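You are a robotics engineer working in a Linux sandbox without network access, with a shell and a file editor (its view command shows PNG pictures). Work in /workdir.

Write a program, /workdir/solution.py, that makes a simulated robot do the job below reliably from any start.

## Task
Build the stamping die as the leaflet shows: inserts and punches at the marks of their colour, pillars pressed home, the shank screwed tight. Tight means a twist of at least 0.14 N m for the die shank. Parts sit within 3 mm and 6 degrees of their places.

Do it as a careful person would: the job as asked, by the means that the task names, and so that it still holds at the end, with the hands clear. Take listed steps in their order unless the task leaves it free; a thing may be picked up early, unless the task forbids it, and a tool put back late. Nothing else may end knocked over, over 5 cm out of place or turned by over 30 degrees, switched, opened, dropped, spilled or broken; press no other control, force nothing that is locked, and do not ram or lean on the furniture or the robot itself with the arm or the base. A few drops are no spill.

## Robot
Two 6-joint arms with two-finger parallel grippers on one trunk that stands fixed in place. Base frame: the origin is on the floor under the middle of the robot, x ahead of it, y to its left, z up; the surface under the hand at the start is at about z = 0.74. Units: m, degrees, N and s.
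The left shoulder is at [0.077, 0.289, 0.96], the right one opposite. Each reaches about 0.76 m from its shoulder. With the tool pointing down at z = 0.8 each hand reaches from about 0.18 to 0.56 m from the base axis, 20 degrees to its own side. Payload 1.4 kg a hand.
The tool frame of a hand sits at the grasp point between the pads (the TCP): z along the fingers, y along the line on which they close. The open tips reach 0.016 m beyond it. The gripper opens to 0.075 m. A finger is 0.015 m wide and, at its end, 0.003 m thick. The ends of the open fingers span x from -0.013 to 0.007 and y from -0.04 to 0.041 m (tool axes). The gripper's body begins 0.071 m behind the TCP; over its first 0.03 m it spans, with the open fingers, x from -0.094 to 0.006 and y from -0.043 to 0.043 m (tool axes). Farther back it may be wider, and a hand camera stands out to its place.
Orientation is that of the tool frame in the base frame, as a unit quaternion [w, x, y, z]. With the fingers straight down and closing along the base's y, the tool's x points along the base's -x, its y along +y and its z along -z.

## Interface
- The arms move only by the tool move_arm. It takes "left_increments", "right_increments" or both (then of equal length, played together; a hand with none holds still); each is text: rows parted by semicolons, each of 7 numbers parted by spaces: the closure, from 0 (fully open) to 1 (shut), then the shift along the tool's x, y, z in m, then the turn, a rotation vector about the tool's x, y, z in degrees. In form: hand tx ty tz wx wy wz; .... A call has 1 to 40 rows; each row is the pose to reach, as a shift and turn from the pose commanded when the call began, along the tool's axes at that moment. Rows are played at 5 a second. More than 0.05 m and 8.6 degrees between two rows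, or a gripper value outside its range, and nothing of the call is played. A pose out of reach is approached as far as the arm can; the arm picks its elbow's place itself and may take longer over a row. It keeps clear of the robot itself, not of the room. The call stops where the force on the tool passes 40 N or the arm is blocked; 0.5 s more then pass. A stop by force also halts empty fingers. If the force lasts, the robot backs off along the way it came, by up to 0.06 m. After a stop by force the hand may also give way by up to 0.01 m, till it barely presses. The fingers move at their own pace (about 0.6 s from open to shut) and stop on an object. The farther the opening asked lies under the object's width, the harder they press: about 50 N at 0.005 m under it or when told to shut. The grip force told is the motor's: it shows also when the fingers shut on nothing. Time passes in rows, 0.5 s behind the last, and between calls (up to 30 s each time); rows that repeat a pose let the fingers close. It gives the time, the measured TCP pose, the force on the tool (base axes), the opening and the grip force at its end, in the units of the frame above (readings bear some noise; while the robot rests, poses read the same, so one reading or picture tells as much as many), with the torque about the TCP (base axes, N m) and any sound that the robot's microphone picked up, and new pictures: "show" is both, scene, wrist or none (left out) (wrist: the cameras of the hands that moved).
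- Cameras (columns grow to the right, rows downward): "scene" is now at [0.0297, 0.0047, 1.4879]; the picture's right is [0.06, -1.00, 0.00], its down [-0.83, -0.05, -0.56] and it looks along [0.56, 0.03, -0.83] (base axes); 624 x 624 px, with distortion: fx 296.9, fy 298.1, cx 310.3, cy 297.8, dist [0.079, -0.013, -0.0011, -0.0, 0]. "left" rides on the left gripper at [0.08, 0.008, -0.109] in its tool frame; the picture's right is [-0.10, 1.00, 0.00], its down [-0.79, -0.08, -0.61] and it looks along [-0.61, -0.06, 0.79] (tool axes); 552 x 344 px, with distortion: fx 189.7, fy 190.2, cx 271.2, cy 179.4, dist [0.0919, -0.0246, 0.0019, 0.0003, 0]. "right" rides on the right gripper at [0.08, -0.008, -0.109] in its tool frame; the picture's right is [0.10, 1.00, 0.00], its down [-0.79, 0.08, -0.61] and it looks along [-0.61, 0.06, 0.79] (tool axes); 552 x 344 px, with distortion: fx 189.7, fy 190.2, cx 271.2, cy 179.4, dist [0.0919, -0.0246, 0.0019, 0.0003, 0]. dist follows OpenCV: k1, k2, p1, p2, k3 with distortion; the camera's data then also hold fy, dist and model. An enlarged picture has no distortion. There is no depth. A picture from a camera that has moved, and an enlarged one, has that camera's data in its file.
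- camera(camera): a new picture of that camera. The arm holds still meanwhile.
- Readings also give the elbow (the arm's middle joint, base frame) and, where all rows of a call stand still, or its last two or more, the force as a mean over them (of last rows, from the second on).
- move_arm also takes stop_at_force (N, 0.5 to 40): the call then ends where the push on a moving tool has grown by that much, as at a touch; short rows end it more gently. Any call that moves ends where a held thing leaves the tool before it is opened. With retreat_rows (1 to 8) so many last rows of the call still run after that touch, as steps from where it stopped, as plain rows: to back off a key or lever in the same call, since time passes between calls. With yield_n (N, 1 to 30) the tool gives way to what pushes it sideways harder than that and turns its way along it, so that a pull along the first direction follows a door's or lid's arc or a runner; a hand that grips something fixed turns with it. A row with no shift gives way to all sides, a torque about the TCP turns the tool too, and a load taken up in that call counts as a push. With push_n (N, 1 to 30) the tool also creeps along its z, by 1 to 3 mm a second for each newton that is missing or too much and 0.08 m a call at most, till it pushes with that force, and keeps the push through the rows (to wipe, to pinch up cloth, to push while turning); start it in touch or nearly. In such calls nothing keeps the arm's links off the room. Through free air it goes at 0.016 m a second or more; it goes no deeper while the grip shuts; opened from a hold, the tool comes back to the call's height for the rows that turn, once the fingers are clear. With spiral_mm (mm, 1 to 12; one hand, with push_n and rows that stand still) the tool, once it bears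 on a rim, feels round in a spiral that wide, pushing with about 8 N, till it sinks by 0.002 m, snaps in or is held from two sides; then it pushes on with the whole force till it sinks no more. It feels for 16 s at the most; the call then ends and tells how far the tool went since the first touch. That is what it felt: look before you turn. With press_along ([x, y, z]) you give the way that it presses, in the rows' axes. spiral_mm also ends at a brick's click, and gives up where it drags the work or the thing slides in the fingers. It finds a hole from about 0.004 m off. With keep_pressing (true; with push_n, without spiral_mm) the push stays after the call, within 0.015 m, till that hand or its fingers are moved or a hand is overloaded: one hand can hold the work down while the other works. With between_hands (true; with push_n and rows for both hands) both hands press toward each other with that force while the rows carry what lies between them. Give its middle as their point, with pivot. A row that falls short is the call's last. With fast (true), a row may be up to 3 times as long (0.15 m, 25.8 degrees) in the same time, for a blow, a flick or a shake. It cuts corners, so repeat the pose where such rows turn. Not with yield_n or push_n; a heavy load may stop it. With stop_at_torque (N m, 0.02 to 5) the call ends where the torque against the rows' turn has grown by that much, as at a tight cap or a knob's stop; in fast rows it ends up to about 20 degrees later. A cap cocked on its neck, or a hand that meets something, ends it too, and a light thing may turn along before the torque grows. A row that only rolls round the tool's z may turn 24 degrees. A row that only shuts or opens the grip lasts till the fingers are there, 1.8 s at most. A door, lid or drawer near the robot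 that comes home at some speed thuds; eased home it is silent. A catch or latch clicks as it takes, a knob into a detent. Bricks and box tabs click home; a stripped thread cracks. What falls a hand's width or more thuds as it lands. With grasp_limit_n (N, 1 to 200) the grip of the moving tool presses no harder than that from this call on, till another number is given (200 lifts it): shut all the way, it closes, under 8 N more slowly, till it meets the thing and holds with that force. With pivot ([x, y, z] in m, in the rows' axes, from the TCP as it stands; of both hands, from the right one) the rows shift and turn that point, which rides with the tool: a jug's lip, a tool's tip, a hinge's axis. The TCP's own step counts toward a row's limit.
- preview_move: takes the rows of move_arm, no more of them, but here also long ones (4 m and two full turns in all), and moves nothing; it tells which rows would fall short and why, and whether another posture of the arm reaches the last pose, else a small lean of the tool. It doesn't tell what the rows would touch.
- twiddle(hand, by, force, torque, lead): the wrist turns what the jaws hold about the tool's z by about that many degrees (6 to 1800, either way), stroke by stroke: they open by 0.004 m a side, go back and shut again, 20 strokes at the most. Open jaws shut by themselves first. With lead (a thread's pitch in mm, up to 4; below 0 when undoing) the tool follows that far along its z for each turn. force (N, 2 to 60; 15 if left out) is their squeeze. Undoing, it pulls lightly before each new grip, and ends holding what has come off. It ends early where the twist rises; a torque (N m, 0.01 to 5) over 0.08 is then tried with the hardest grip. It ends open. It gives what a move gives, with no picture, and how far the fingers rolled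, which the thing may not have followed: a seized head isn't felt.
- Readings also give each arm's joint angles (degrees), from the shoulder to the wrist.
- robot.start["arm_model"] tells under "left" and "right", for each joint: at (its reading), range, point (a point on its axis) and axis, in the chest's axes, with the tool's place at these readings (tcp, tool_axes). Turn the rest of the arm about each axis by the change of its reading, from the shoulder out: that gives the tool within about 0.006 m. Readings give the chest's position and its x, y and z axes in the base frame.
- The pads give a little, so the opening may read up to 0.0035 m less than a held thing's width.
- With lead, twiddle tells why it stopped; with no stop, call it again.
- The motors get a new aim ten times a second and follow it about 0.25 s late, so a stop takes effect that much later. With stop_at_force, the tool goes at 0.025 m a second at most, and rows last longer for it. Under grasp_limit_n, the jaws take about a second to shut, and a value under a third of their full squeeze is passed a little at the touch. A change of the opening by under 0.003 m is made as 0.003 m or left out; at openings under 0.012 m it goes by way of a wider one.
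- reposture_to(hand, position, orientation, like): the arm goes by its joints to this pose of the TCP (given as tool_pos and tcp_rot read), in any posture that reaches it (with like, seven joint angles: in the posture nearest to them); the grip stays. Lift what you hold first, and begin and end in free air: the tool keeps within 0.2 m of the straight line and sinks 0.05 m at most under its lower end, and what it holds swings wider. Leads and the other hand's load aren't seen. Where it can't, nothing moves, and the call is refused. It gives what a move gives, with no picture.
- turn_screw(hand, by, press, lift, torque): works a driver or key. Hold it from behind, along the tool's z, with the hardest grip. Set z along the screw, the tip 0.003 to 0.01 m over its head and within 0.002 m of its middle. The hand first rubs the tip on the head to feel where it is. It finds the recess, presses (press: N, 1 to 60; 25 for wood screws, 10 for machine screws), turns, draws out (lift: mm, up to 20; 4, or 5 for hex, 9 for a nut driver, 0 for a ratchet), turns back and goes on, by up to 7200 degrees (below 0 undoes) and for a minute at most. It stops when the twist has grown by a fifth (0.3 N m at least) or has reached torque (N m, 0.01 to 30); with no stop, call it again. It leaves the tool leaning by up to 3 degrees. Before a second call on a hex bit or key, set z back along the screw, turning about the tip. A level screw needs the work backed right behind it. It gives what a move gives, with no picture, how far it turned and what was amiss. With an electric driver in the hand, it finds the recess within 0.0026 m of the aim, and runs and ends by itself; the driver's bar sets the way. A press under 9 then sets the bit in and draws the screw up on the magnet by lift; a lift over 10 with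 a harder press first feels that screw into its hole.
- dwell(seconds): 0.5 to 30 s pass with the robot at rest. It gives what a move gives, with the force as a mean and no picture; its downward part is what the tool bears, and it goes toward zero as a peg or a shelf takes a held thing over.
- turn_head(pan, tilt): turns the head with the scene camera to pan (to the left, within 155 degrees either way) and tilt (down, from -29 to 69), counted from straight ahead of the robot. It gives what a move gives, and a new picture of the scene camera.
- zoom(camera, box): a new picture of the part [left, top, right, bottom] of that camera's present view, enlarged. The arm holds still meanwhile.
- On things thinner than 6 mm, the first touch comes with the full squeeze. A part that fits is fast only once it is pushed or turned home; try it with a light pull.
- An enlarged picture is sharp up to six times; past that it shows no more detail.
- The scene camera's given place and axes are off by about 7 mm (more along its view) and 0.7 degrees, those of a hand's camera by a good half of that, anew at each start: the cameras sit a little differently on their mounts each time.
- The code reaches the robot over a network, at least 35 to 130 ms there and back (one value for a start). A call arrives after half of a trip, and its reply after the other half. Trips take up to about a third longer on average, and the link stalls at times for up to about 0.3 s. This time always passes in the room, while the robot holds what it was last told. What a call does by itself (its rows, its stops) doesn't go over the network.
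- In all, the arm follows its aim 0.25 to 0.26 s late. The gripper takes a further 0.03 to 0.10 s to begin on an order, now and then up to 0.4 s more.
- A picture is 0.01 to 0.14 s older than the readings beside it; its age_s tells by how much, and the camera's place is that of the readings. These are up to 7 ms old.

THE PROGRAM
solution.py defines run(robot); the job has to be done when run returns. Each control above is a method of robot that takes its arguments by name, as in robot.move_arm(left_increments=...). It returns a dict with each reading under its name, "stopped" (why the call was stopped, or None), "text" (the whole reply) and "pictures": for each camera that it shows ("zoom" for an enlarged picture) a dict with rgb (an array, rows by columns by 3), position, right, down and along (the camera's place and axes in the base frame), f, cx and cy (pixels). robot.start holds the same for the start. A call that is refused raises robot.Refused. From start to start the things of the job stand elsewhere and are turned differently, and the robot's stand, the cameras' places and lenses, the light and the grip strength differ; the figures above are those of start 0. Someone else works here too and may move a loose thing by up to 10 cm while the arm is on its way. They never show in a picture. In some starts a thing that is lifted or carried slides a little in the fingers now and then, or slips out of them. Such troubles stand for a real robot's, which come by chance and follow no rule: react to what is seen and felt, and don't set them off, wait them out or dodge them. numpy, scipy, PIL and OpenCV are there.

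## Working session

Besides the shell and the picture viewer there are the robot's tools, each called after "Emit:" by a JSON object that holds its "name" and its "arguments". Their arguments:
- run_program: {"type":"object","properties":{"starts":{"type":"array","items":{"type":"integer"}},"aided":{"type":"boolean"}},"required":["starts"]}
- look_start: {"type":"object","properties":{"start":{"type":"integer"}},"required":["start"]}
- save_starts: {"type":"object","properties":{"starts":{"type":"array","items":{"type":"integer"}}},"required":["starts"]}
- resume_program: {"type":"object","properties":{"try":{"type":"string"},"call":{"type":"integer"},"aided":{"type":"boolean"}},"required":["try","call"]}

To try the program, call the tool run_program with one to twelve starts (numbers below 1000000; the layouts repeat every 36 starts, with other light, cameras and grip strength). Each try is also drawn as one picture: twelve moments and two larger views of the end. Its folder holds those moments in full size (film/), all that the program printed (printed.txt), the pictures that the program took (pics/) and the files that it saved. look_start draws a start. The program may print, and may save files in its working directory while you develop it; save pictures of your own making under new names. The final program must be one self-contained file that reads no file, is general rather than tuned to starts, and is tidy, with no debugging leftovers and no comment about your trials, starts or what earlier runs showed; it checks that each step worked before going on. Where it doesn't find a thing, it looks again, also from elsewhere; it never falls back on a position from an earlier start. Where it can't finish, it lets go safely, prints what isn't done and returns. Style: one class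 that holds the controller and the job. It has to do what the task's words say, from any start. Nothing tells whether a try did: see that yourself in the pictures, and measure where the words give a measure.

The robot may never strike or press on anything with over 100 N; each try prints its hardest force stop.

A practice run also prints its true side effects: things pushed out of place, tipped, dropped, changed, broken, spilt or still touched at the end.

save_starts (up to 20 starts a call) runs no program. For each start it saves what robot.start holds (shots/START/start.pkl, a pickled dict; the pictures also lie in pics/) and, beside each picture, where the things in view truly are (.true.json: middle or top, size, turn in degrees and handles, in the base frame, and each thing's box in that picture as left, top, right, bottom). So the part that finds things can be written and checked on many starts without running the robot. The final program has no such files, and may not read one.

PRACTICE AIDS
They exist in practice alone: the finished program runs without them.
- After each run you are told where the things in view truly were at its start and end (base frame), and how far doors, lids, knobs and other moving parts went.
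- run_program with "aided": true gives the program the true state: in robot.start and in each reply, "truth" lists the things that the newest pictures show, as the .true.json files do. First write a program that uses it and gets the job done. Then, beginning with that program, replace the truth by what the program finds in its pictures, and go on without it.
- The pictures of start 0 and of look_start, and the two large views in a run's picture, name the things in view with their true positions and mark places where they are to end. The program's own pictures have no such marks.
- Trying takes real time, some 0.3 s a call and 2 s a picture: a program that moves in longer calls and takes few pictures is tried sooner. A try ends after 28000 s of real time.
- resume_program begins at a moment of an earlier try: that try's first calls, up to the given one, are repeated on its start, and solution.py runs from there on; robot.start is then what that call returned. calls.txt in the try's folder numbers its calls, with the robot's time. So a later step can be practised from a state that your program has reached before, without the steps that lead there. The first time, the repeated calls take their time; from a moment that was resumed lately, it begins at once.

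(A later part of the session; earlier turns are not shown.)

```bash
cd /workdir; cat src/d_robot.py
```

```text
# ---------------------------------------------------------------- the robot and the job

STIFFNESS = np.array([80.0, 80.0, 80.0, 10.0, 10.0, 10.0])  # N m for each radian
FRICTION = np.array([0.2, 0.38, 0.22, 0.2, 0.2, 0.15])  # degrees that a joint stays behind its aim
OPEN = 75.0
SLACK = 4.0  # how much wider than a part the fingers open to let go
APPROACH = 50.0  # how far above a part the hand stops to look
HOVER = 16.0  # how far over a rim a held part stops for a look, at least
DRAW = 50.0  # how far a part is drawn up out of the rack
ANY_TILT = range(-35, 56, 5)
RIGHTING = ((50, 0), (-40, 180))  # tilts and skews of grips that leave room for a quarter turn
HOPS = ((0, 0), (1.7, 0), (-1.7, 0), (0, 1.3), (0, -1.3), (3.4, 0), (-3.4, 0), (2, 1.5), (2, -1.5), (-2, 1.5), (-2, -1.5))
PRESS = (18, 23, 28, 33)  # the pushes tried on a pillar
RESTING = (3, 3, 3, 0.4, 0.4, 4)  # how far a thing on the table may be from a rough match
DIE_SPREAD = (2.5, 2.5, 2.5, 0.6, 0.6, 0.5)
SCENE_SPREAD = (3, 3, 5, 0.7, 0.7, 3)
ARM_SPREAD = (3, 3, 2, 0.3, 0.6, 0.1, *[2.0] * 6, 1.5, 1.5, 1.5, 0.4, 0.4, 0.4)  # errors of base, joints and tool
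BASE_LEAN = (0, 0, 0, 0, -0.9, 0)
BENCH = (124, -620), (820, 850)
GRID = 5.0
TRIES = 12
STRIDE = 10.0
TRAIL = 105.0  # how far behind the hole a towed plate has its pivot
RACKED = {"pillar": 5, **{colour + " punch": 5 for colour in MARKS}, "shank": 23}  # heights of their lower ends
PLATES = ("stripper", "top plate", "holder")
LOOSE = (*PLATES, "guide", "guide", "spring", "spring", "bush", "bush", *(colour + " insert" for colour in MARKS))
ORDER = (*(colour + " insert" for colour in MARKS), "guide", "guide", "pillar", "pillar", "stripper", "spring", "spring",
         "bush", "bush", "holder", *(colour + " punch" for colour in MARKS), "top plate", "shank")


def handling(width, height, depth, seat=0, rims=(), symmetry=180, weight=0.0, push=4.0, proud=3.5,
             tilts=range(-10, 26, 5), skews=(0,), leans=(0,), short=0):
    """How a kind of part is gripped and fitted.

    The fingers close on its width and reach down from its top by depth. It rests at the height seat
    above the bench, or by up to proud above that, and on its way down it has to pass rims at the given heights.
    It is let go so far short of its seat. Set down with one of the leans, it still comes to stand.
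    """
    return Record(width=width, height=height, depth=depth, seat=seat, rims=rims, weight=weight, push=push,
                  proud=proud, tilts=tilts, skews=(0, 180) if symmetry == 360 else skews, leans=leans, short=short,
                  rise=max(rims, default=seat) - seat + max(HOVER, 0.75 * depth), turns=np.arange(0, 360, symmetry))


def fallen_handling(name):
    way = FALLS[name]
    middle = carry(SHAPES[name].rest, [way.hold])[0, 2]
    reach = min(7, middle - 1.5)
    return handling(way.width, middle + reach, 2 * reach, symmetry=way.symmetry, weight=HANDLING[way.kind].weight,
                    short=10 * ("punch" in name))


HANDLING = {
    "shoe": handling(32, 24, 10, symmetry=360),
    "guide": handling(10, 28, 7, 8, (24,), weight=1.6),
    "pillar": handling(14, 116, 34, 8, (24,), 15, 1.4, 9),
    "stripper": handling(56, 10, 8.5, 36, (124,), weight=5.8),
    "spring": handling(26, 32, 15, 46, (124,), 15, 0.4, 2),
    "bush": handling(21, 22, 12, 78, (124,), 15, 0.4, 2, leans=(0, -12, 12)),
    "holder": handling(56, 10, 8.5, 82, (124, 100), weight=5.8),
    "top plate": handling(56, 14, 11, 104, (124,), weight=2.8),
    "shank": handling(27.5, 48, 33, 107, (118,), 15, 1.3, proud=8, tilts=[0]),
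    **{colour + " insert": handling(25, 25, 8, 8, (24,), weight=0.5, skews=(0, 90)) for colour in MARKS},
    **{colour + " punch": handling(19, 67, 10, 37, (92, 46), weight=0.7) for colour in MARKS},
}
HANDLING |= {name: fallen_handling(name) for name in FALLS}


def read_pose(position, matrix):
    left, _, right = np.linalg.svd(matrix)
    pose = at(*1000 * np.asarray(position))
    pose[:3, :3] = left @ right
    return pose


def camera_pose(picture):
    return read_pose(picture["position"], np.transpose([picture["right"], picture["down"], picture["along"]]))


def make_view(rgb, pose, focal, centre, **more):
    smooth = cv2.GaussianBlur(rgb.astype(np.float32), (0, 0), 0.7)
    return Record(rgb=rgb, smooth=smooth, colours=colour_maps(smooth), edges=edge_maps(smooth),
                  pose=pose, focal=focal, centre=np.asarray(centre), **more)


def read_bench(layer, points):
    """The values of a map of the bench at these points."""
    return read_maps(layer[None], 0, ((points[..., :2] - BENCH[0]) / GRID)[..., ::-1])


def body(part):
    return SHAPES[part.kind], part.pose


def corners_of(bodies):
    return np.vstack([carry(pose, piece.corners) for shape, pose in bodies for piece in shape.solids])


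def upright(pose):
    """A frame at the same place and heading whose z is vertical."""
    return at(*pose[:3, 3], yaw=heading(pose))


def levelled(pose):
    """The pose stood flat on the table below it."""
    return at(*pose[:2, 3], TABLE, yaw=heading(pose))


def grounded(pose, view):
    """The pose slid along the line of sight until it stands flat on the table."""
    sight = pose[:3, 3] - view.pose[:3, 3]
    return at(*(pose[:3, 3] + sight * (TABLE - pose[2, 3]) / sight[2]), yaw=heading(pose))


class Part:
    """A thing on the bench; its state is fixed, loose, propped on other things, racked, stuck short of its seat, or fitted.

    Its kind is its name, or the way it lies if it has fallen over. Its pose is None while it is lost.
    Its traces are where it was lost and then where it was wrongly thought to be.
    """

    def __init__(self, name, pose=None, state="loose"):
        self.name, self.kind, self.pose, self.state = name, name, pose, state
        self.seat, self.home, self.traces, self.just_seen = None, pose, [], False

    def lose(self, last):
        self.pose, self.state = None, "loose"
        self.traces.append(last[:2, 3])

    def kinds(self):
        """The ways it can lie about."""
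        stands = self.name == "pillar" or self.name not in RACKED
        return [self.name] * stands + [kind for kind, way in FALLS.items() if way.kind == self.name]

    def draw(self):
        """How far it has to go straight up to come free."""
        return {"racked": DRAW, "loose": 12}.get(self.state, max(HANDLING[self.kind].rise, 25))


class Trouble(Exception):
    """A step did not work."""


def grips(kind, tilt, skew=0):
    """The tool's poses in a part's frame, one for each turn that leaves the part the same."""
    how, lean = HANDLING[kind], np.radians(tilt)
    pads = how.height - how.depth + how.depth / 2 * np.cos(lean) + 6.4 * abs(np.sin(lean))
    return at(z=pads) @ pointing(how.turns + skew, tilt) @ at(z=how.depth / 2 - FINGER[0, 0])


def strain(joints):
    """How awkward a posture is; infinite where the arm cannot take it."""
    margins = np.nan_to_num(np.minimum(joints - JOINT_LOW, JOINT_HIGH - joints), nan=-99)
    cost = (np.clip(1 - margins / [20, 15, 30, 15, 30, 15], 0, 1) ** 2).sum(-1) * 2 + (joints[..., 5] / 250) ** 2
    return np.where(margins.min(-1) > 2, cost, np.inf)


def tight(loads):
    """Whether the twists felt while screwing (N m) show a tight screw."""
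    return loads[-1] >= 0.4 or min(loads[-4:]) >= 0.22


def eased(count):
    """Shares of a way, with a gentle start and end."""
    share = np.arange(1, count + 1) / count
    return share - 0.6 * np.sin(2 * np.pi * share) / (2 * np.pi)


class DieBuilder:
    """Finds the parts, learns the errors of arms and cameras, and builds the die step by step."""

    def __init__(self, robot):
        self.robot = robot
        self.reading = robot.start
        self.lenses = robot.start["pictures"]
        self.gains = {name: white_balance(picture["rgb"]) for name, picture in self.lenses.items()}
        self.scene_error = np.eye(4)
        self.scene_pose = camera_pose(self.lenses["scene"])
        self.arms = {}
        for hand in SHOULDERS:
            mount = inv(self.read_tool(hand)) @ camera_pose(self.lenses[hand])
            self.arms[hand] = Record(mount=mount, eye=mount, base=np.eye(4), offsets=np.zeros(6), tip=np.eye(4),
                                     aim=self.joints(hand), lag=np.zeros(6), trim=np.zeros(6), force=np.zeros(3),
                                     lost=False, opening=OPEN, held=None, grip=None, span=None, snags=0)
        self.parts = [Part("leaflet", state="fixed"), Part("rack", state="fixed"), *(Part(kind) for kind in ("shoe", *LOOSE))]
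        self.rack, self.shoe = self.parts[1:3]
        self.shoe.seat = np.eye(4)
        self.sightings = []
        self.stations = {}
        self.mat, self.clutter, self.before, self.scene = None, None, None, None
        self.heard = ""
        self.failures = 0
        self.random = np.random.default_rng(0)

    # ---- where the hands are

    def read_tool(self, hand):
        matrix = Rotation.from_quat(np.roll(self.reading[hand + "_tcp_rot"], -1)).as_matrix()
        return read_pose(self.reading[hand + "_tool_pos"], matrix)

    def joints(self, hand):
        return inverse(hand, self.read_tool(hand))

    def tool(self, hand, joints=None):
        """The true pose of the tool at these joint readings, by default the present ones."""
        arm = self.arms[hand]
        return arm.base @ forward(hand, (self.joints(hand) if joints is None else joints) + arm.offsets) @ arm.tip

    def joints_for(self, hand, pose):
        arm = self.arms[hand]
        return inverse(hand, inv(arm.base) @ pose @ inv(arm.tip)) - arm.offsets

    def nearest_hand(self, pose):
        return min(self.arms, key=lambda hand: norm(pose[:3, 3] - SHOULDERS[hand]))

    def width(self, hand):
        return 1000 * self.reading[hand + "_opening"]

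    # ---- moving

    def play(self, hand, aims, **options):
        """Sends joint aims as rows."""
        arm = self.arms[hand]
        for first in range(0, len(aims), 24):
            chunk = np.asarray(aims[first:first + 24])
            steps = vector_of(inv(forward(hand, arm.aim)) @ forward(hand, chunk)) * [1e-3, 1e-3, 1e-3, 1, 1, 1]
            text = ";".join(" ".join(f"{value:.6f}" for value in (1 - arm.opening / OPEN, *step)) for step in steps)
            self.reading = self.robot.move_arm(**{hand + "_increments": text}, **options)
            arm.aim = chunk[-1]
            self.heard += self.reading.get("heard") or ""
            if self.reading["stopped"] or "out of reach" in self.reading["text"]:
                arm.aim, arm.force, arm.lost = self.joints(hand), np.zeros(3), True
                raise Trouble(self.reading["stopped"] or "a move fell short")

    def regain(self, hand):
        """Makes the arm's aim known again after a call that ended early or moved the arm by itself."""
        arm, pose = self.arms[hand], self.read_tool(hand)
        try:
            self.reading = self.robot.reposture_to(hand=hand, position=list(pose[:3, 3] / 1000), orientation=list(
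                np.roll(Rotation.from_matrix(pose[:3, :3]).as_quat(), 1)))
        except self.robot.Refused:
            return
        arm.aim, arm.lost = inverse(hand, pose), False

    def give(self, hand, joints, force):
        """How far the joints give while the tool exerts this force."""
        torque = (jacobian(hand, joints)[..., :3] * np.asarray(force)[..., None, :]).sum(-1) / 1000
        return np.degrees(torque / STIFFNESS)

    def follow(self, hand, path, force=None, free=True):
        """Takes the joints along a path, allowing for friction and for the force that the tool is to exert."""
        arm = self.arms[hand]
        force = arm.force if force is None else np.asarray(force, float)
        place, lags = self.joints(hand), []
        for joints in path:
            moving = np.abs(joints - place) > 0.1
            arm.lag = np.where(moving, np.sign(joints - place) * FRICTION, arm.lag)
            place = np.where(moving, joints, place)
            lags.append(arm.lag + arm.trim)
        forces = np.linspace(arm.force, force, len(path) + 1)[1:]
        arm.force = force
        self.play(hand, self.limited(hand, path + self.give(hand, path, forces) + lags))
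        if free and self.tool(hand)[2, 3] < self.tool(hand, path[-1])[2, 3] + 8:
            arm.trim = np.clip(arm.trim + 0.35 * (path[-1] - self.joints(hand)), -1.5, 1.5)

    def limited(self, hand, aims):
        """The aims, with more put in wherever a step would be too long for one row."""
        aims = np.vstack([self.arms[hand].aim, aims])
        poses = forward(hand, aims)
        steps = vector_of(inv(poses[:-1]) @ poses[1:])
        counts = np.maximum(norm(steps[:, :3], axis=1) / 45, norm(steps[:, 3:], axis=1) / 6.5).astype(int) + 1
        return np.vstack([np.linspace(a, b, count + 1)[1:] for a, b, count in zip(aims, aims[1:], counts)])

    def line(self, hand, start, goal, pace):
        """Joints along a straight way of the tool, at so many mm a row."""
        way = vector_of(inv(start) @ goal)
        count = int(max(norm(way[:3]), 6 * norm(way[3:])) / pace) + 2
        return self.joints_for(hand, start @ motion(eased(count)[:, None] * way))

    def glide(self, hand, goal, pace=8.0, force=None, free=True):
        path = self.line(hand, self.tool(hand), goal, pace)
        if slack(path).min() < -4:
            raise Trouble("a straight move leaves the arm's reach")
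        self.follow(hand, path, force, free)

    def miss(self, hand, goal, point=(0, 0, 0)):
        """How far a point that rides with the tool is from where the goal would have it."""
        return (carry(self.tool(hand), [point]) - carry(goal, [point]))[0]

    def set_opening(self, hand, opening):
        arm = self.arms[hand]
        arm.opening = float(np.clip(opening, 0, OPEN))
        self.play(hand, [arm.aim])

    # ---- keeping clear

    def obstacles(self, *leave_out):
        """The bodies of all things whose place is known, but for those in the hands."""
        leave_out += tuple(arm.held for arm in self.arms.values())
        return [body(part) for part in self.parts if part.pose is not None and part not in leave_out]

    def hand_skin(self, hand, opening=None):
        """Points all over the hand and what it holds, or over the empty hand at some opening."""
        arm = self.arms[hand]
        if opening is None and arm.held:
            return np.vstack([self.hand_skin(hand, arm.span), carry(arm.grip, skin(SHAPES[arm.held.kind], 7))])
        return np.vstack([PALM_SKIN, skin(fingers(arm.opening if opening is None else opening), 5)])

    def routes(self, hand, start, goal):
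        """Joint paths from start to goal, from the direct one to ones that draw up and in at both ends."""
        def drawn(joints, rise):
            pose = self.tool(hand, joints)
            inward = unit((SHOULDERS[hand] - pose[:3, 3]) * [1, 1, 0])
            shifts = at(*(np.arange(0, 200, 20)[:, None] * inward).T)[:, None]
            options = self.joints_for(hand, shifts @ [backed(pose, rise), at(z=rise) @ pose]).reshape(-1, 6)
            return next((option for option in options if slack(option) > 3), joints - [0, rise / 8, 0, 0, 0, 0])

        low = min(self.tool(hand, joints)[2, 3] for joints in (start, goal))
        for height in (None, low + 40, low + 80, 915, 955, 1000, 1050):
            stops = [start, goal]
            if height:
                stops[1:1] = [drawn(joints, max(height - self.tool(hand, joints)[2, 3], 0)) for joints in stops]
            lengths = np.cumsum([0] + [np.abs((b - a) * [1, 1, 0.8, 0.6, 0.6, 0.6]).max() + 1e-3 for a, b in zip(stops, stops[1:])])
            way = eased(int(lengths[-1] / 2.6) + 2) * lengths[-1]
            yield np.transpose([np.interp(way, lengths, column) for column in np.transpose(stops)])

    def room(self, hand, joints, points, obstacles, floor=TABLE, push=0.0):
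        """The least gap that the hand's points and the forearm keep at these joints, also while pushing down."""
        arm = self.arms[hand]
        chain = arm.base @ np.array(frames(hand, np.atleast_2d(joints) + arm.offsets))
        cloud = carry(chain[-1] @ arm.tip, points)
        forearm = carry(chain[2], np.linspace([-60, 0, 60], LINKS[3], 8))
        aims = forward(hand, joints + self.give(hand, joints, -push * UP) if push else joints)
        return min(clearance(cloud, obstacles), clearance(cloud[:, len(PALM_SKIN):], [CROSSBAR]),
                   clearance(forearm, obstacles, 65) - 40, clearance(carry(aims, HULL), [TRUNK]) + min(self.failures, 3),
                   cloud[..., 2].min() - floor, cloud[:, :len(PALM_SKIN), 2].min() - TABLE)

    def travel(self, hand, goal):
        """Goes to a pose through free air."""
        if self.arms[hand].lost:
            self.regain(hand)
        start, end = self.joints(hand), self.joints_for(hand, goal)
        if slack(end) < -2:
            raise Trouble("a pose is out of reach")
        points, obstacles = self.hand_skin(hand), self.obstacles()
        wanted = min(18, 0.8 * self.room(hand, np.array([start, end]), points, obstacles))
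        best, widest = None, -np.inf
        for path in self.routes(hand, start, end):
            room = self.room(hand, path, points, obstacles)
            if room > widest:
                best, widest = path, room
            if room >= wanted:
                break
        if widest < min(wanted, 2):
            raise Trouble("there is no free way to a pose")
        self.follow(hand, best)
        if norm(self.miss(hand, goal)) > 22:
            raise Trouble("the hand is held up on its way")

    def withdraw(self, hand):
        """Draws the hand up until it is clear of everything, as far as the arm reaches."""
        points, obstacles = self.hand_skin(hand), self.obstacles()
        poses = backed(self.tool(hand), np.arange(20, 150, 10))
        goal = None
        for pose, joints in zip(poses, self.joints_for(hand, poses)):
            if slack(joints) < 0:
                break
            goal = pose
            if self.room(hand, joints, points, obstacles) > 14:
                break
        if goal is not None:
            self.glide(hand, goal, free=False)

    def use(self, working):
        """Takes the other hands out of the way and out of the scene camera's view."""
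        for hand, shoulder in SHOULDERS.items():
            side = np.sign(shoulder[1])
            goal = at(130, side * 590, 1000) @ pointing(side * 50, 0)
            if hand != working and norm(self.miss(hand, goal)) > 50:
                self.travel(hand, goal)
```

```bash
cd /workdir; cat src/e_look.py
```

```text
    # ---- looking

    def camera(self, name, source):
        """The true pose of a camera, from its given pose or from the joints of its arm."""
        return source @ self.scene_error if name == "scene" else self.tool(name, source) @ self.arms[name].eye

    def look(self, camera, points, margin=0):
        """An enlarged view that takes in the points and a margin round them."""
        lens = self.lenses[camera]
        local = carry(inv(self.camera(camera, self.scene_pose if camera == "scene" else self.joints(camera))), points)
        local = np.vstack([local + [margin, margin, 0], local - [margin, margin, 0]])
        flat = local[:, :2] / np.maximum(local[:, 2:], 20)
        bend = 1 + lens["dist"][0] * np.minimum((flat**2).sum(1, keepdims=True), 1.5)
        size = np.array(lens["rgb"].shape[1::-1])
        pixels = np.clip(lens["f"] * flat * bend + [lens["cx"], lens["cy"]], 0, size)
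        half = size / 2 * np.clip((np.ptp(pixels, axis=0) / size).max() * 1.1, 1 / 6, 1)
        middle = np.clip((pixels.min(0) + pixels.max(0)) / 2, half, size - half)
        box = [int(value) for value in np.r_[middle - half, middle + half].round()]
        picture = self.robot.zoom(camera=camera, box=box)["pictures"]["zoom"]
        if camera == "scene":
            source = camera_pose(picture)
            own = [(PALM, self.tool(hand)) for hand in self.arms]
        else:
            source = inverse(camera, camera_pose(picture) @ inv(self.arms[camera].mount))
            own = [(shape, self.tool(camera, source)) for shape in (fingers(self.width(camera)), Record(solids=PALM.solids[:1]))]
        rgb = np.uint8(np.minimum(picture["rgb"] * self.gains[camera] + 0.5, 255))
        return make_view(rgb, self.camera(camera, source), picture["f"], (picture["cx"], picture["cy"]),
                         camera=camera, source=source, own=own + [CROSSBAR])

    def panorama(self):
        """One sharp view of the bench, pieced together from enlarged scene pictures."""
        tiles = [self.look("scene", outline(560, 470, 0, TABLE, (460, y))) for y in (-340, 120, 580)]
        whole = Record(**vars(tiles[1]))
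        whole.focal, whole.centre = 850.0, np.zeros(2)
        border = project(whole, outline(640, 1420, 0, TABLE, (480, 120)))
        whole.centre = -border.min(0)
        size = tuple(int(value) for value in np.ptp(border, axis=0))
        rgb = np.zeros((*size[::-1], 3), np.uint8)
        for tile in tiles[::2] + tiles[1:2]:
            zoom = whole.focal / tile.focal
            warp = np.c_[zoom * np.eye(2), whole.centre - zoom * tile.centre]
            cv2.warpAffine(tile.rgb, warp, size, rgb, cv2.INTER_LINEAR, cv2.BORDER_TRANSPARENT)
        return make_view(rgb, whole.pose, whole.focal, whole.centre, camera="scene", source=whole.source, own=whole.own)

    def identify(self, view, part, low, high, spread):
        """The best match for a part on the table between two corners; after trouble also for the ways it may have fallen."""
        others = self.obstacles(part) + view.own
        maps = masked_maps(view, others)
        if part.traces:  # it may have rolled to the mat's rim
            maps[0] = np.maximum(maps[0], 0.7 * (1 - maps[main_colour(part.name)]) * (main_colour(part.name) != GREY))
        if view is self.scene:
            maps[ANY] = np.maximum(maps[ANY], view.news) * (view.news >= 0)
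        guesses = [] if part.pose is None else [(part.kind, part.pose)]
        for kind in part.kinds() if self.failures or part.kind in FALLS else [part.kind]:
            found = search([(view, maps)], kind, low, high)
            guesses += [(kind, pose) for score, pose in found[:4] if score > max(0.85 * found[0][0], 0.5)]
        if part is self.shoe:  # its ends look much alike
            guesses += [(kind, pose @ at(yaw=180)) for kind, pose in guesses]
            guesses = [(kind, pose) for kind, pose in guesses if part.pose is None or pose[:3, 0] @ part.pose[:3, 0] > 0]
        fits = [match(view, maps, kind, pose, others, spread) for kind, pose in guesses]
        good = [fit for fit in fits if fit.merit > 1.15 and self.plausible(view, part, fit)]
        if part.pose is not None and part.kind in (*FALLS, *RACKED) and fits[0].support > 0.38:
            good.append(fits[0])  # seen from low down, a lying part may have no table behind it
        return max(good, key=lambda fit: fit.merit, default=None)

    def plausible(self, view, part, fit):
        """Whether a match is neither a fixture of the bench, nor inside another thing, nor one that proved wrong."""
        pose = grounded(fit.pose, view)
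        if fit.kind in FALLS and self.clutter is not None and read_bench(self.clutter[main_colour(fit.kind)], pose[:3, 3]):
            return False
        if view.camera == "scene" and any(norm(place - pose[:2, 3]) < 12 for place in part.traces[1:]):
            return False
        return not part.traces or self.gap(part, fit.kind, pose) > -3 and self.novelty(fit.kind, pose) > -0.6

    def gap(self, part, kind, pose):
        """How far the part, lying so, would be from the other things; negative if it would be in one."""
        return clearance(carry(pose, skin(SHAPES[kind], 5)), self.obstacles(part))

    def spot(self, view, part, reach, spread=RESTING):
        """The match for a part near where it is thought to be, turned as little as its symmetry allows."""
        fit = self.identify(view, part, part.pose[:2, 3] - reach, part.pose[:2, 3] + reach, spread)
        if fit:
            turn = max(at(yaw=HANDLING[fit.kind].turns), key=lambda turn: (fit.pose @ turn)[:3, 0] @ part.pose[:3, 0])
            axes = np.kron(np.eye(2), turn[:3, :3])
            fit.pose, fit.information = fit.pose @ turn, axes.T @ fit.information @ axes
        return fit

    def locate(self, view, parts, low=BENCH[0], high=BENCH[1]):
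        """Searches the view for those of the parts whose place is unknown, the clearest matches first."""
        for least in (1.35, 0):
            for part in parts:
                if part.pose is None:
                    fit = self.identify(view, part, low, high, SCENE_SPREAD)
                    if fit and fit.merit > least:
                        part.kind, part.pose = fit.kind, grounded(fit.pose, view)

    def viewpoint(self, hand, point, bearing, tilt, distance):
        """A tool pose from which the hand's camera looks at the point."""
        reach = point - SHOULDERS[hand]
        pose = pointing(np.degrees(np.arctan2(reach[1], reach[0])) + bearing, tilt)
        return at(*(point - carry(pose @ self.arms[hand].eye, [distance * unit(np.array([0, -0.35, 1]))])[0])) @ pose

    def sees(self, hand, pose, points):
        """Whether the hand's camera has the points clear of the trunk, with the tool at this pose."""
        return hidden(points, (pose @ self.arms[hand].eye)[:3, 3], [CROSSBAR], 0).mean() < 0.15

    def visit(self, hand, point, wanted):
        """Brings the hand's camera as near as it can to the wanted bearing, tilt and distance from the point."""
        options = np.array(list(itertools.product(range(-90, 91, 15), range(-40, 41, 10), range(190, 400, 30))))
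        points, obstacles = self.hand_skin(hand), self.obstacles()
        for option in options[np.argsort(norm((options - wanted) / [30, 15, 50], axis=1))]:
            pose = self.viewpoint(hand, point, *option)
            joints = self.joints_for(hand, pose)
            if (slack(joints) > 5 and self.sees(hand, pose, point + outline(24, 24, 12))
                    and self.room(hand, joints, points, obstacles, TABLE + 40) > 22):
                self.travel(hand, pose)
                return True
        return False

    # ---- learning the errors of arms and cameras

    def learn_eye(self, hand):
        """Finds the hand's camera relative to the fingers that it sees."""
        arm, bodies = self.arms[hand], [(fingers(self.width(hand)), self.tool(hand))]
        view = self.look(hand, carry(self.tool(hand), outline(40, 110, 0, 0)))
        fit = align(view, bodies, [], view.pose, (4, 4, 4, 0.4, 0.4, 0.4))
        if fit.support > 0.5:
            arm.eye = inv(self.tool(hand)) @ inv(fit.move) @ self.tool(hand) @ arm.eye
        return fit.support > 0.5

    def note(self, view, part, fit):
        if fit is None:
            return
        covariance = inv(fit.information + 1e-3 * np.eye(6)) + np.diag(np.square([0.7, 0.7, 0.7, 0.2, 0.2, 0.2]))
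        self.sightings.append(Record(camera=view.camera, source=view.source, part=self.parts.index(part),
                                     seen=inv(view.pose) @ fit.pose, weight=np.linalg.cholesky(inv(covariance)).T))

    def misfit(self, sighting):
        """How far a sighting is from the part's pose, in units of its uncertainty."""
        seen = self.camera(sighting.camera, sighting.source) @ sighting.seen
        return sighting.weight @ vector_of(inv(seen) @ self.parts[sighting.part].pose)

    def adjust(self):
        """Fits the errors of joints, tools and scene camera, and the sighted parts' places, to all sightings."""
        sighted = sorted({sighting.part for sighting in self.sightings})
        spread = np.r_[ARM_SPREAD, ARM_SPREAD, 5, 5, 8, 0.6, 0.6, 0.6]
        places = {index: self.parts[index].pose for index in sighted}

        def misfits(values):
            for (hand, arm), (base, joints, tip) in zip(self.arms.items(), values[:36].reshape(2, 3, 6)):
                arm.base = at(*SHOULDERS[hand]) @ motion(base + BASE_LEAN) @ at(*-SHOULDERS[hand])
                arm.offsets, arm.tip = joints, motion(tip)
            self.scene_error = motion(values[36:42])
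            for index, (x, y, yaw) in zip(sighted, values[42:].reshape(-1, 3)):
                self.parts[index].pose = places[index] @ at(x, y, yaw=yaw)
            return np.concatenate([values[:42] / spread, *map(self.misfit, self.sightings)])

        misfits(least_squares(misfits, np.zeros(42 + 3 * len(sighted)), loss="soft_l1", f_scale=2, ftol=1e-4).x)

    def sight_landmarks(self, hand, overview):
        """Looks with a hand at the shoe from three sides, and at a far and a near thing to its own side."""
        self.use(hand)
        shoulder, plan = SHOULDERS[hand][:2], [(self.shoe, 0, 0), (self.shoe, -60, 10), (self.shoe, 60, -10)]
        loose = [part for part in self.parts if part.kind in LOOSE and part.pose is not None]
        for place, tilt in ((shoulder + (480, 0), 25), (shoulder * (1, 1.5) + (250, 0), 0)):
            part = min(loose, key=lambda part: norm(part.pose[:2, 3] - place) - 3 * HANDLING[part.kind].width)
            self.note(overview, part, self.spot(overview, part, 15, SCENE_SPREAD))
            plan.append((part, 0, tilt))
        knows_eye = False
        for part, bearing, tilt in plan:
            seen = any(sighting.camera == hand for sighting in self.sightings)
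            if self.visit(hand, part.pose[:3, 3], (bearing, tilt, 220 if seen else 280)):
                knows_eye = knows_eye or self.learn_eye(hand)
                view = self.look(hand, corners_of([body(part)]), 20 if seen else 45)
                reach, spread = (20, (4, 4, 5, 1, 1, 3)) if seen else (60, (6, 6, 12, 3, 3, 4))
                self.note(view, part, self.spot(view, part, reach, spread))
                self.adjust()
        if not knows_eye:
            raise Trouble(f"the {hand} fingers are not seen")

    def weed_sightings(self):
        """Forgets the sightings of things that have been moved meanwhile, and then those that do not fit the rest."""
        self.use(None)
        view = self.panorama()
        for first in [sighting for sighting in self.sightings if sighting.camera == "scene"]:
            pose = view.pose @ first.seen
            fit = match(view, view.colours, self.parts[first.part].kind, pose, view.own, SCENE_SPREAD)
            if fit.merit < 1 or norm((grounded(fit.pose, view) - grounded(pose, view))[:3, 3]) > 2.5:
                self.sightings = [sighting for sighting in self.sightings if sighting.part != first.part]
        self.adjust()
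        self.sightings = [sighting for sighting in self.sightings if norm(self.misfit(sighting)) < 6]
        self.adjust()

    def calibrate(self, overview):
        """Learns the errors of both arms and of the scene camera from what they all see."""
        self.note(overview, self.shoe, self.spot(overview, self.shoe, 15, SCENE_SPREAD))
        for hand in self.arms:
            self.sight_landmarks(hand, overview)
        self.weed_sightings()
        if any(sum(sighting.camera == hand for sighting in self.sightings) < 3 for hand in self.arms):
            raise Trouble("the arms could not be calibrated")

    # ---- taking stock

    def read_rack(self, view):
        """Tells which part stands at which place of the rack; the parts also fix the rack's pose along its length."""
        kinds, racks = ("pillar", *RACKED), self.rack.pose @ at(np.arange(-60.0, 61, 3))
        slots = at(np.array(RACK_PLACES, float), z=np.array([[RACKED[kind]] for kind in kinds]))
        scores = np.stack([likeness(view, view.colours, SHAPES[kind], racks[:, None] @ row)
                           for kind, row in zip(kinds, slots)], 1)
        choices = [linear_sum_assignment(table, maximize=True) for table in scores]
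        best = np.argmax([table[choice].sum() for table, choice in zip(scores, choices)])
        rack, slots = racks[best], slots[choices[best]]
        bodies = [(SHAPES["rack"], rack)] + [(SHAPES[kind], rack @ slot) for kind, slot in zip(kinds, slots)]
        self.rack.pose = grounded(align(view, bodies, view.own, rack, (3, 3, 5, 0.7, 0.7, 1)).move @ rack, view)
        self.parts += [Part(kind, self.rack.pose @ slot, "racked") for kind, slot in zip(kinds, slots)]

    def read_marks(self, view):
        """Tells the station of each colour from the marks on the shoe."""
        patches = carry(self.shoe.pose @ at(np.array(STATIONS, float), MARK_ROW, 24), outline(8, 3, 0))
        shares = [read_maps(view.colours, COLOURS.index(colour), project(view, patches)).mean(1) for colour in MARKS]
        rows, columns = linear_sum_assignment(shares, maximize=True)
        self.stations = {MARKS[row]: STATIONS[column] for row, column in zip(rows, columns)}
        return np.array(shares)[rows, columns].min()

    def map_mat(self, view):
        """Maps where each colour shows on things that are none of the job's, and how far each place is from the mat's edge."""
        axes = [np.arange(low, high, GRID) for low, high in zip(*BENCH)]
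        pixels = project(view, np.stack(np.meshgrid(*axes, [TABLE], indexing="ij"), -1)[:, :, 0])
        strange = (view.colours > 0.5) & ~cover(view, self.obstacles() + view.own, 10)
        self.clutter = [cv2.dilate(np.uint8(read_maps(strange, colour, pixels) & inside(view, pixels)), None)
                        for colour in range(len(COLOURS))]
        movable = cover(view, [body(part) for part in self.parts if part.kind in HANDLING and part.state == "loose"
                               and part.pose is not None], 10)
        mat = read_maps(((view.colours[0] > 0.5) | movable)[None], 0, pixels) & inside(view, pixels)
        mat = cv2.medianBlur(mat.astype(np.uint8), 3)
        _, regions, sizes, _ = cv2.connectedComponentsWithStats(mat, connectivity=4)
        mat = np.pad(regions[1:-1, 1:-1] == 1 + sizes[1:, cv2.CC_STAT_AREA].argmax(), 1)
        self.mat = GRID * cv2.distanceTransform(mat.astype(np.uint8), cv2.DIST_L2, 3)

    def inland(self, points):
        return read_bench(self.mat, points).min(-1)

    def seek(self, parts):
        """Looks for missing parts with the hands' cameras, first where the scene camera cannot see."""
        behind = self.shoe.pose[:2, 3] + (110, 0)
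        for place in [(175, y) for y in range(-480, 760, 200)] + [behind + (0, y) for y in (-90, 90)]:
            if all(part.pose is not None for part in parts):
                break
            hand = "left" if place[1] > 0 else "right"
            self.use(hand)
            if self.visit(hand, np.r_[place, TABLE], (0, 0, 280)):
                view = self.look(hand, outline(200, 320, 0, TABLE, place))
                self.locate(view, parts, np.subtract(place, (70, 130)), np.add(place, (70, 130)))

    def take_stock(self, view):
        """Finds anew the loose things that the view does not show where they were."""
        loose = [part for part in self.parts if part.state in ("loose", "propped") and part is not self.shoe]
        for part in loose:
            if part.pose is not None and not part.just_seen and (part.state == "propped" or not self.confirm(view, part)):
                part.lose(part.pose)
            part.just_seen = False
        self.compare(view)
        self.locate(view, loose)

    def compare(self, view):
        """Maps where the scene is as it was while no part was lost (-1), and where it has changed for no known reason (1)."""
        now = Record(smooth=view.smooth, things=[(part.kind, part.pose) for part in self.parts if part.pose is not None])
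        if not any(part.traces for part in self.parts if part.state != "fitted"):
            self.before = now

        def only(first, second):
            return [(SHAPES[kind], pose) for kind, pose in first.things if not any(
                kind == other and np.abs((pose - place) * [40, 40, 40, 1]).max() < 4 for other, place in second.things)]

        difference = np.abs(view.smooth - cv2.resize(self.before.smooth, view.rgb.shape[1::-1])).max(2)
        changed = cv2.medianBlur(np.uint8(difference > 0.17 * np.median(view.smooth[..., 1])), 5)
        changed = cv2.morphologyEx(changed, cv2.MORPH_CLOSE, np.ones((7, 7), np.uint8))
        explained = cover(view, only(self.before, now), 13) | cover(view, only(now, self.before) + view.own, 4)
        view.news = np.where(explained, 0, 2 * np.float32(changed) - 1)
        self.scene = view

    def confirm(self, view, part):
        """Whether the view bears out a part's pose, or at least cannot tell."""
        others = self.obstacles(part) + view.own
        if hidden(corners_of([body(part)]), view.pose[:3, 3], others, 0).mean() > 0.15:
            return True
        fit = match(view, masked_maps(view, others), part.kind, part.pose, others, SCENE_SPREAD)
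        part.pose = grounded(fit.pose, view)
        return fit.merit > 1.2

    def check_ground(self, hand, point):
        """Makes sure that nothing unknown stands round the point of the bench that the hand goes down to."""
        ground = point * [1, 1, 0] + [(x, y, TABLE + 12) for x in range(-60, 61, 4) for y in range(-60, 61, 4) if np.hypot(x, y) < 60]
        view = self.look(hand, ground)
        known = cover(view, self.obstacles() + view.own, int(8 * view.focal / norm(point - view.pose[:3, 3])))
        pixels = project(view, ground)
        odd = read_maps(((view.colours[0] < 0.5) & ~known)[None], 0, pixels) & inside(view, pixels)
        if np.sum(odd & (self.inland(ground[:, None]) > 30)) > 8:
            raise Trouble("something new is in the way")

    def survey(self):
        """Finds everything on the bench, and calibrates on the way."""
        self.sightings = []
        self.adjust()
        self.turn_head(self.random.uniform(-4, 4) * self.failures)
        self.calibrate(self.overlook())
        view = self.overlook()
        if self.read_marks(view) < 0.5:
            raise Trouble("the marks on the shoe cannot be read")
        self.map_mat(view)
        self.seek(self.parts)
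        self.compare(view)

    def overlook(self):
        """Finds all that the scene camera shows, from scratch."""
        self.use(None)
        view = self.panorama()
        self.parts = [part for part in self.parts if part.state != "racked"]
        for part in self.parts:
            part.pose = None
        self.locate(view, self.parts)
        if self.shoe.pose is None or self.rack.pose is None:
            raise Trouble("the shoe or the rack is not to be seen")
        self.read_rack(view)
        return view

    def turn_head(self, pan):
        self.reading = self.robot.turn_head(pan=pan, tilt=55)
        self.scene_pose = camera_pose(self.reading["pictures"]["scene"])

    # ---- finding a part that fell

    def novelty(self, kind, pose):
        """How far the changes in the scene speak for (1) or against (-1) a part that lies so."""
        view, cloud = self.scene, carry(pose, skin(SHAPES[kind], 7))
        pixels = project(view, cloud)
        shown = inside(view, pixels) & ~hidden(cloud, view.pose[:3, 3], self.obstacles(), -1)
        return read_maps(view.news[None], 0, pixels)[shown].sum() / max(shown.sum(), 0.4 * len(cloud))

    def leads(self, part):
        """The places at which to look for a lost part: the largest changes in the scene, and its traces."""
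        view, places = self.scene, []
        new = cv2.morphologyEx(np.uint8(view.news > 0), cv2.MORPH_OPEN, np.ones((7, 7), np.uint8))
        _, _, sizes, middles = cv2.connectedComponentsWithStats(new)
        rays = np.c_[(middles - view.centre) / view.focal, np.ones(len(middles))] @ view.pose[:3, :3].T
        blobs = (view.pose[:3, 3] + rays * (TABLE + 25 - view.pose[2, 3]) / rays[:, 2:])[:, :2]
        areas = sizes[:, cv2.CC_STAT_AREA] * (norm(blobs - part.traces[0], axis=1) < 700)
        largest = [blobs[index] for index in 1 + np.argsort(-areas[1:])[:2] if areas[index] > 150]
        for place in largest[:1] + part.traces[:1] + largest[1:] + part.traces[-1:]:
            if all(norm(place - other) > 50 for other in places):
                places.append(place)
        return places

    def heights(self, places, radius):
        """How high the known things stand within a radius of each place."""
        cloud = np.vstack([carry(pose, skin(shape, 10)) for shape, pose in self.obstacles() if shape is not SHAPES["leaflet"]])
        return np.array([cloud[norm(cloud[:, :2] - place[:2], axis=1) < radius, 2].max(initial=TABLE) for place in places])

    def rests(self, places, part):
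        """The places at each height at which the part could lie on the things there, or stick in them."""
        size = np.ptp(corners_of([(SHAPES[part.name], at())]), axis=0).max()
        under, beside = (self.heights(places, radius)[:, None] for radius in (7, size / 2 + 7))
        levels = np.arange(TABLE, beside.max() + 6, 6)
        sunk = HANDLING[part.name].rise - HOVER + 3
        rows, columns = np.nonzero((levels > under - sunk) & (levels < beside + 6))
        return np.c_[places[rows, :2], levels[columns]]

    def circle(self, hand, place):
        """Views of a place from three sides, with the camera's pose corrected by the die if that is near."""
        self.use(hand)
        self.set_opening(hand, OPEN)
        point, views = np.r_[place, min(self.heights(place[None], 40)[0], TABLE + 70) + 15], []
        for bearing in np.array([-60, 0, 60]) + self.random.uniform(-20, 20):
            if self.visit(hand, point, (bearing, 0, 280)):
                views.append(self.look(hand, outline(260, 260, 0, point[2], place)))
        for view in views if norm(place - self.shoe.pose[:2, 3]) < 150 else []:
            fit = align(view, [body(part) for part in self.assembly()], view.own, self.shoe.pose @ at(z=40), DIE_SPREAD)
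            if fit.support > 0.4:
                view.pose = inv(fit.move) @ view.pose
        return views

    def sight(self, view, part):
        """The view with maps of its colours and edges in which the known things say little for the part."""
        colour, maps = main_colour(part.name), view.colours.copy()
        for other in sorted((other for other in self.parts if other.pose is not None), key=lambda other: other.pose[2, 3]):
            mask = cover(view, [body(other)])
            maps[colour, mask] = view.colours[colour, mask] * (0.5 if colour in (main_colour(other.kind), ANY) else 1)
        maps[0] = np.maximum(maps[0], 1 - maps[colour])
        maps[:, cover(view, view.own)] = 0.4
        novel = np.ones(maps.shape[1:], np.float32)
        if view is self.scene:
            novel = 0.7 + 0.3 * view.news - 0.4 * (view.news < 0)
            maps[0], maps[1:] = 1, novel
        for pixel in project(view, visible_edges(view, self.obstacles(), view.own)[:, :3]):
            cv2.circle(novel, pixel.round().astype(int), 2, 0.25, -1)
        view.soft = np.stack([2 * cv2.GaussianBlur(layer * novel, (0, 0), 2.0) for layer in view.edges])
        return view, maps

    def verify(self, sights, part, kind, pose, spread):
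        """Aligns a part, lying so, with several views at once, and rates it by those that show it."""
        known, points = self.obstacles(), skin(SHAPES[kind], 7)
        for share in (1, 0.4):
            fits = [match(view, maps, kind, pose, known + view.own, np.multiply(spread, share)) for view, maps in sights]
            weights = [fit.information * fit.support + 1e-3 * np.eye(6) for fit in fits]
            pose = pose @ motion(np.linalg.solve(sum(weights), sum(
                weight @ vector_of(inv(pose) @ fit.pose) for weight, fit in zip(weights, fits))))
        cloud = carry(pose, points)
        shown = [np.mean(inside(view, project(view, cloud)) & ~hidden(cloud, view.pose[:3, 3], known + view.own, -1))
                 for view, _ in sights]
        merit = np.average([fit.merit for fit in fits] + [0.9], weights=[*np.maximum(np.subtract(shown, 0.2), 0), 0.35])
        merit += 0.3 * self.novelty(kind, pose) - 0.04 * np.log1p(slant(pose) / 5)
        merit -= 0.05 * sum(norm(place - pose[:2, 3]) < 12 for place in part.traces[1:])
        if kind in part.kinds() and abs(pose[2, 3] - TABLE) < 8 and slant(pose) < 8 and self.gap(part, kind, levelled(pose)) > -2:
            return Record(kind=kind, pose=levelled(pose), state="loose", merit=merit + 0.08, fits=fits, shown=shown)
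        return Record(kind=kind, pose=pose, state="propped", merit=merit, fits=fits, shown=shown)

    def fallen_fits(self, views, part, place):
        """Matches for a part near a place: flat on the table, or on other things, leaning or sticking in them."""
        sights = [self.sight(view, part) for view in views]
        for view in views:
            fit = self.identify(view, part, place - 130, place + 130, RESTING)
            if fit:
                yield self.verify(sights, part, fit.kind, grounded(fit.pose, view), RESTING)
        wider = sights + [self.sight(self.scene, part)]
        for kind in dict.fromkeys([part.name] + part.kinds()) if views else []:
            for _, pose in search(wider, kind, place - 90, place + 90, lambda places: self.rests(places, part))[:4]:
                yield self.verify(sights, part, kind, pose, (3, 3, 3, 6, 6, 6))

    def find_fallen(self, part):
        """Follows the leads to a lost part until it is seen clearly; gives the best match, or None."""
        fits = []
        for place in self.leads(part):
            fits += self.fallen_fits(self.circle(self.nearest_hand(at(*place)), place), part, place)
            if any(fit.merit > 1.45 for fit in fits):
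                break
        return max((fit for fit in fits if fit.merit > 1.15), key=lambda fit: fit.merit, default=None)
```

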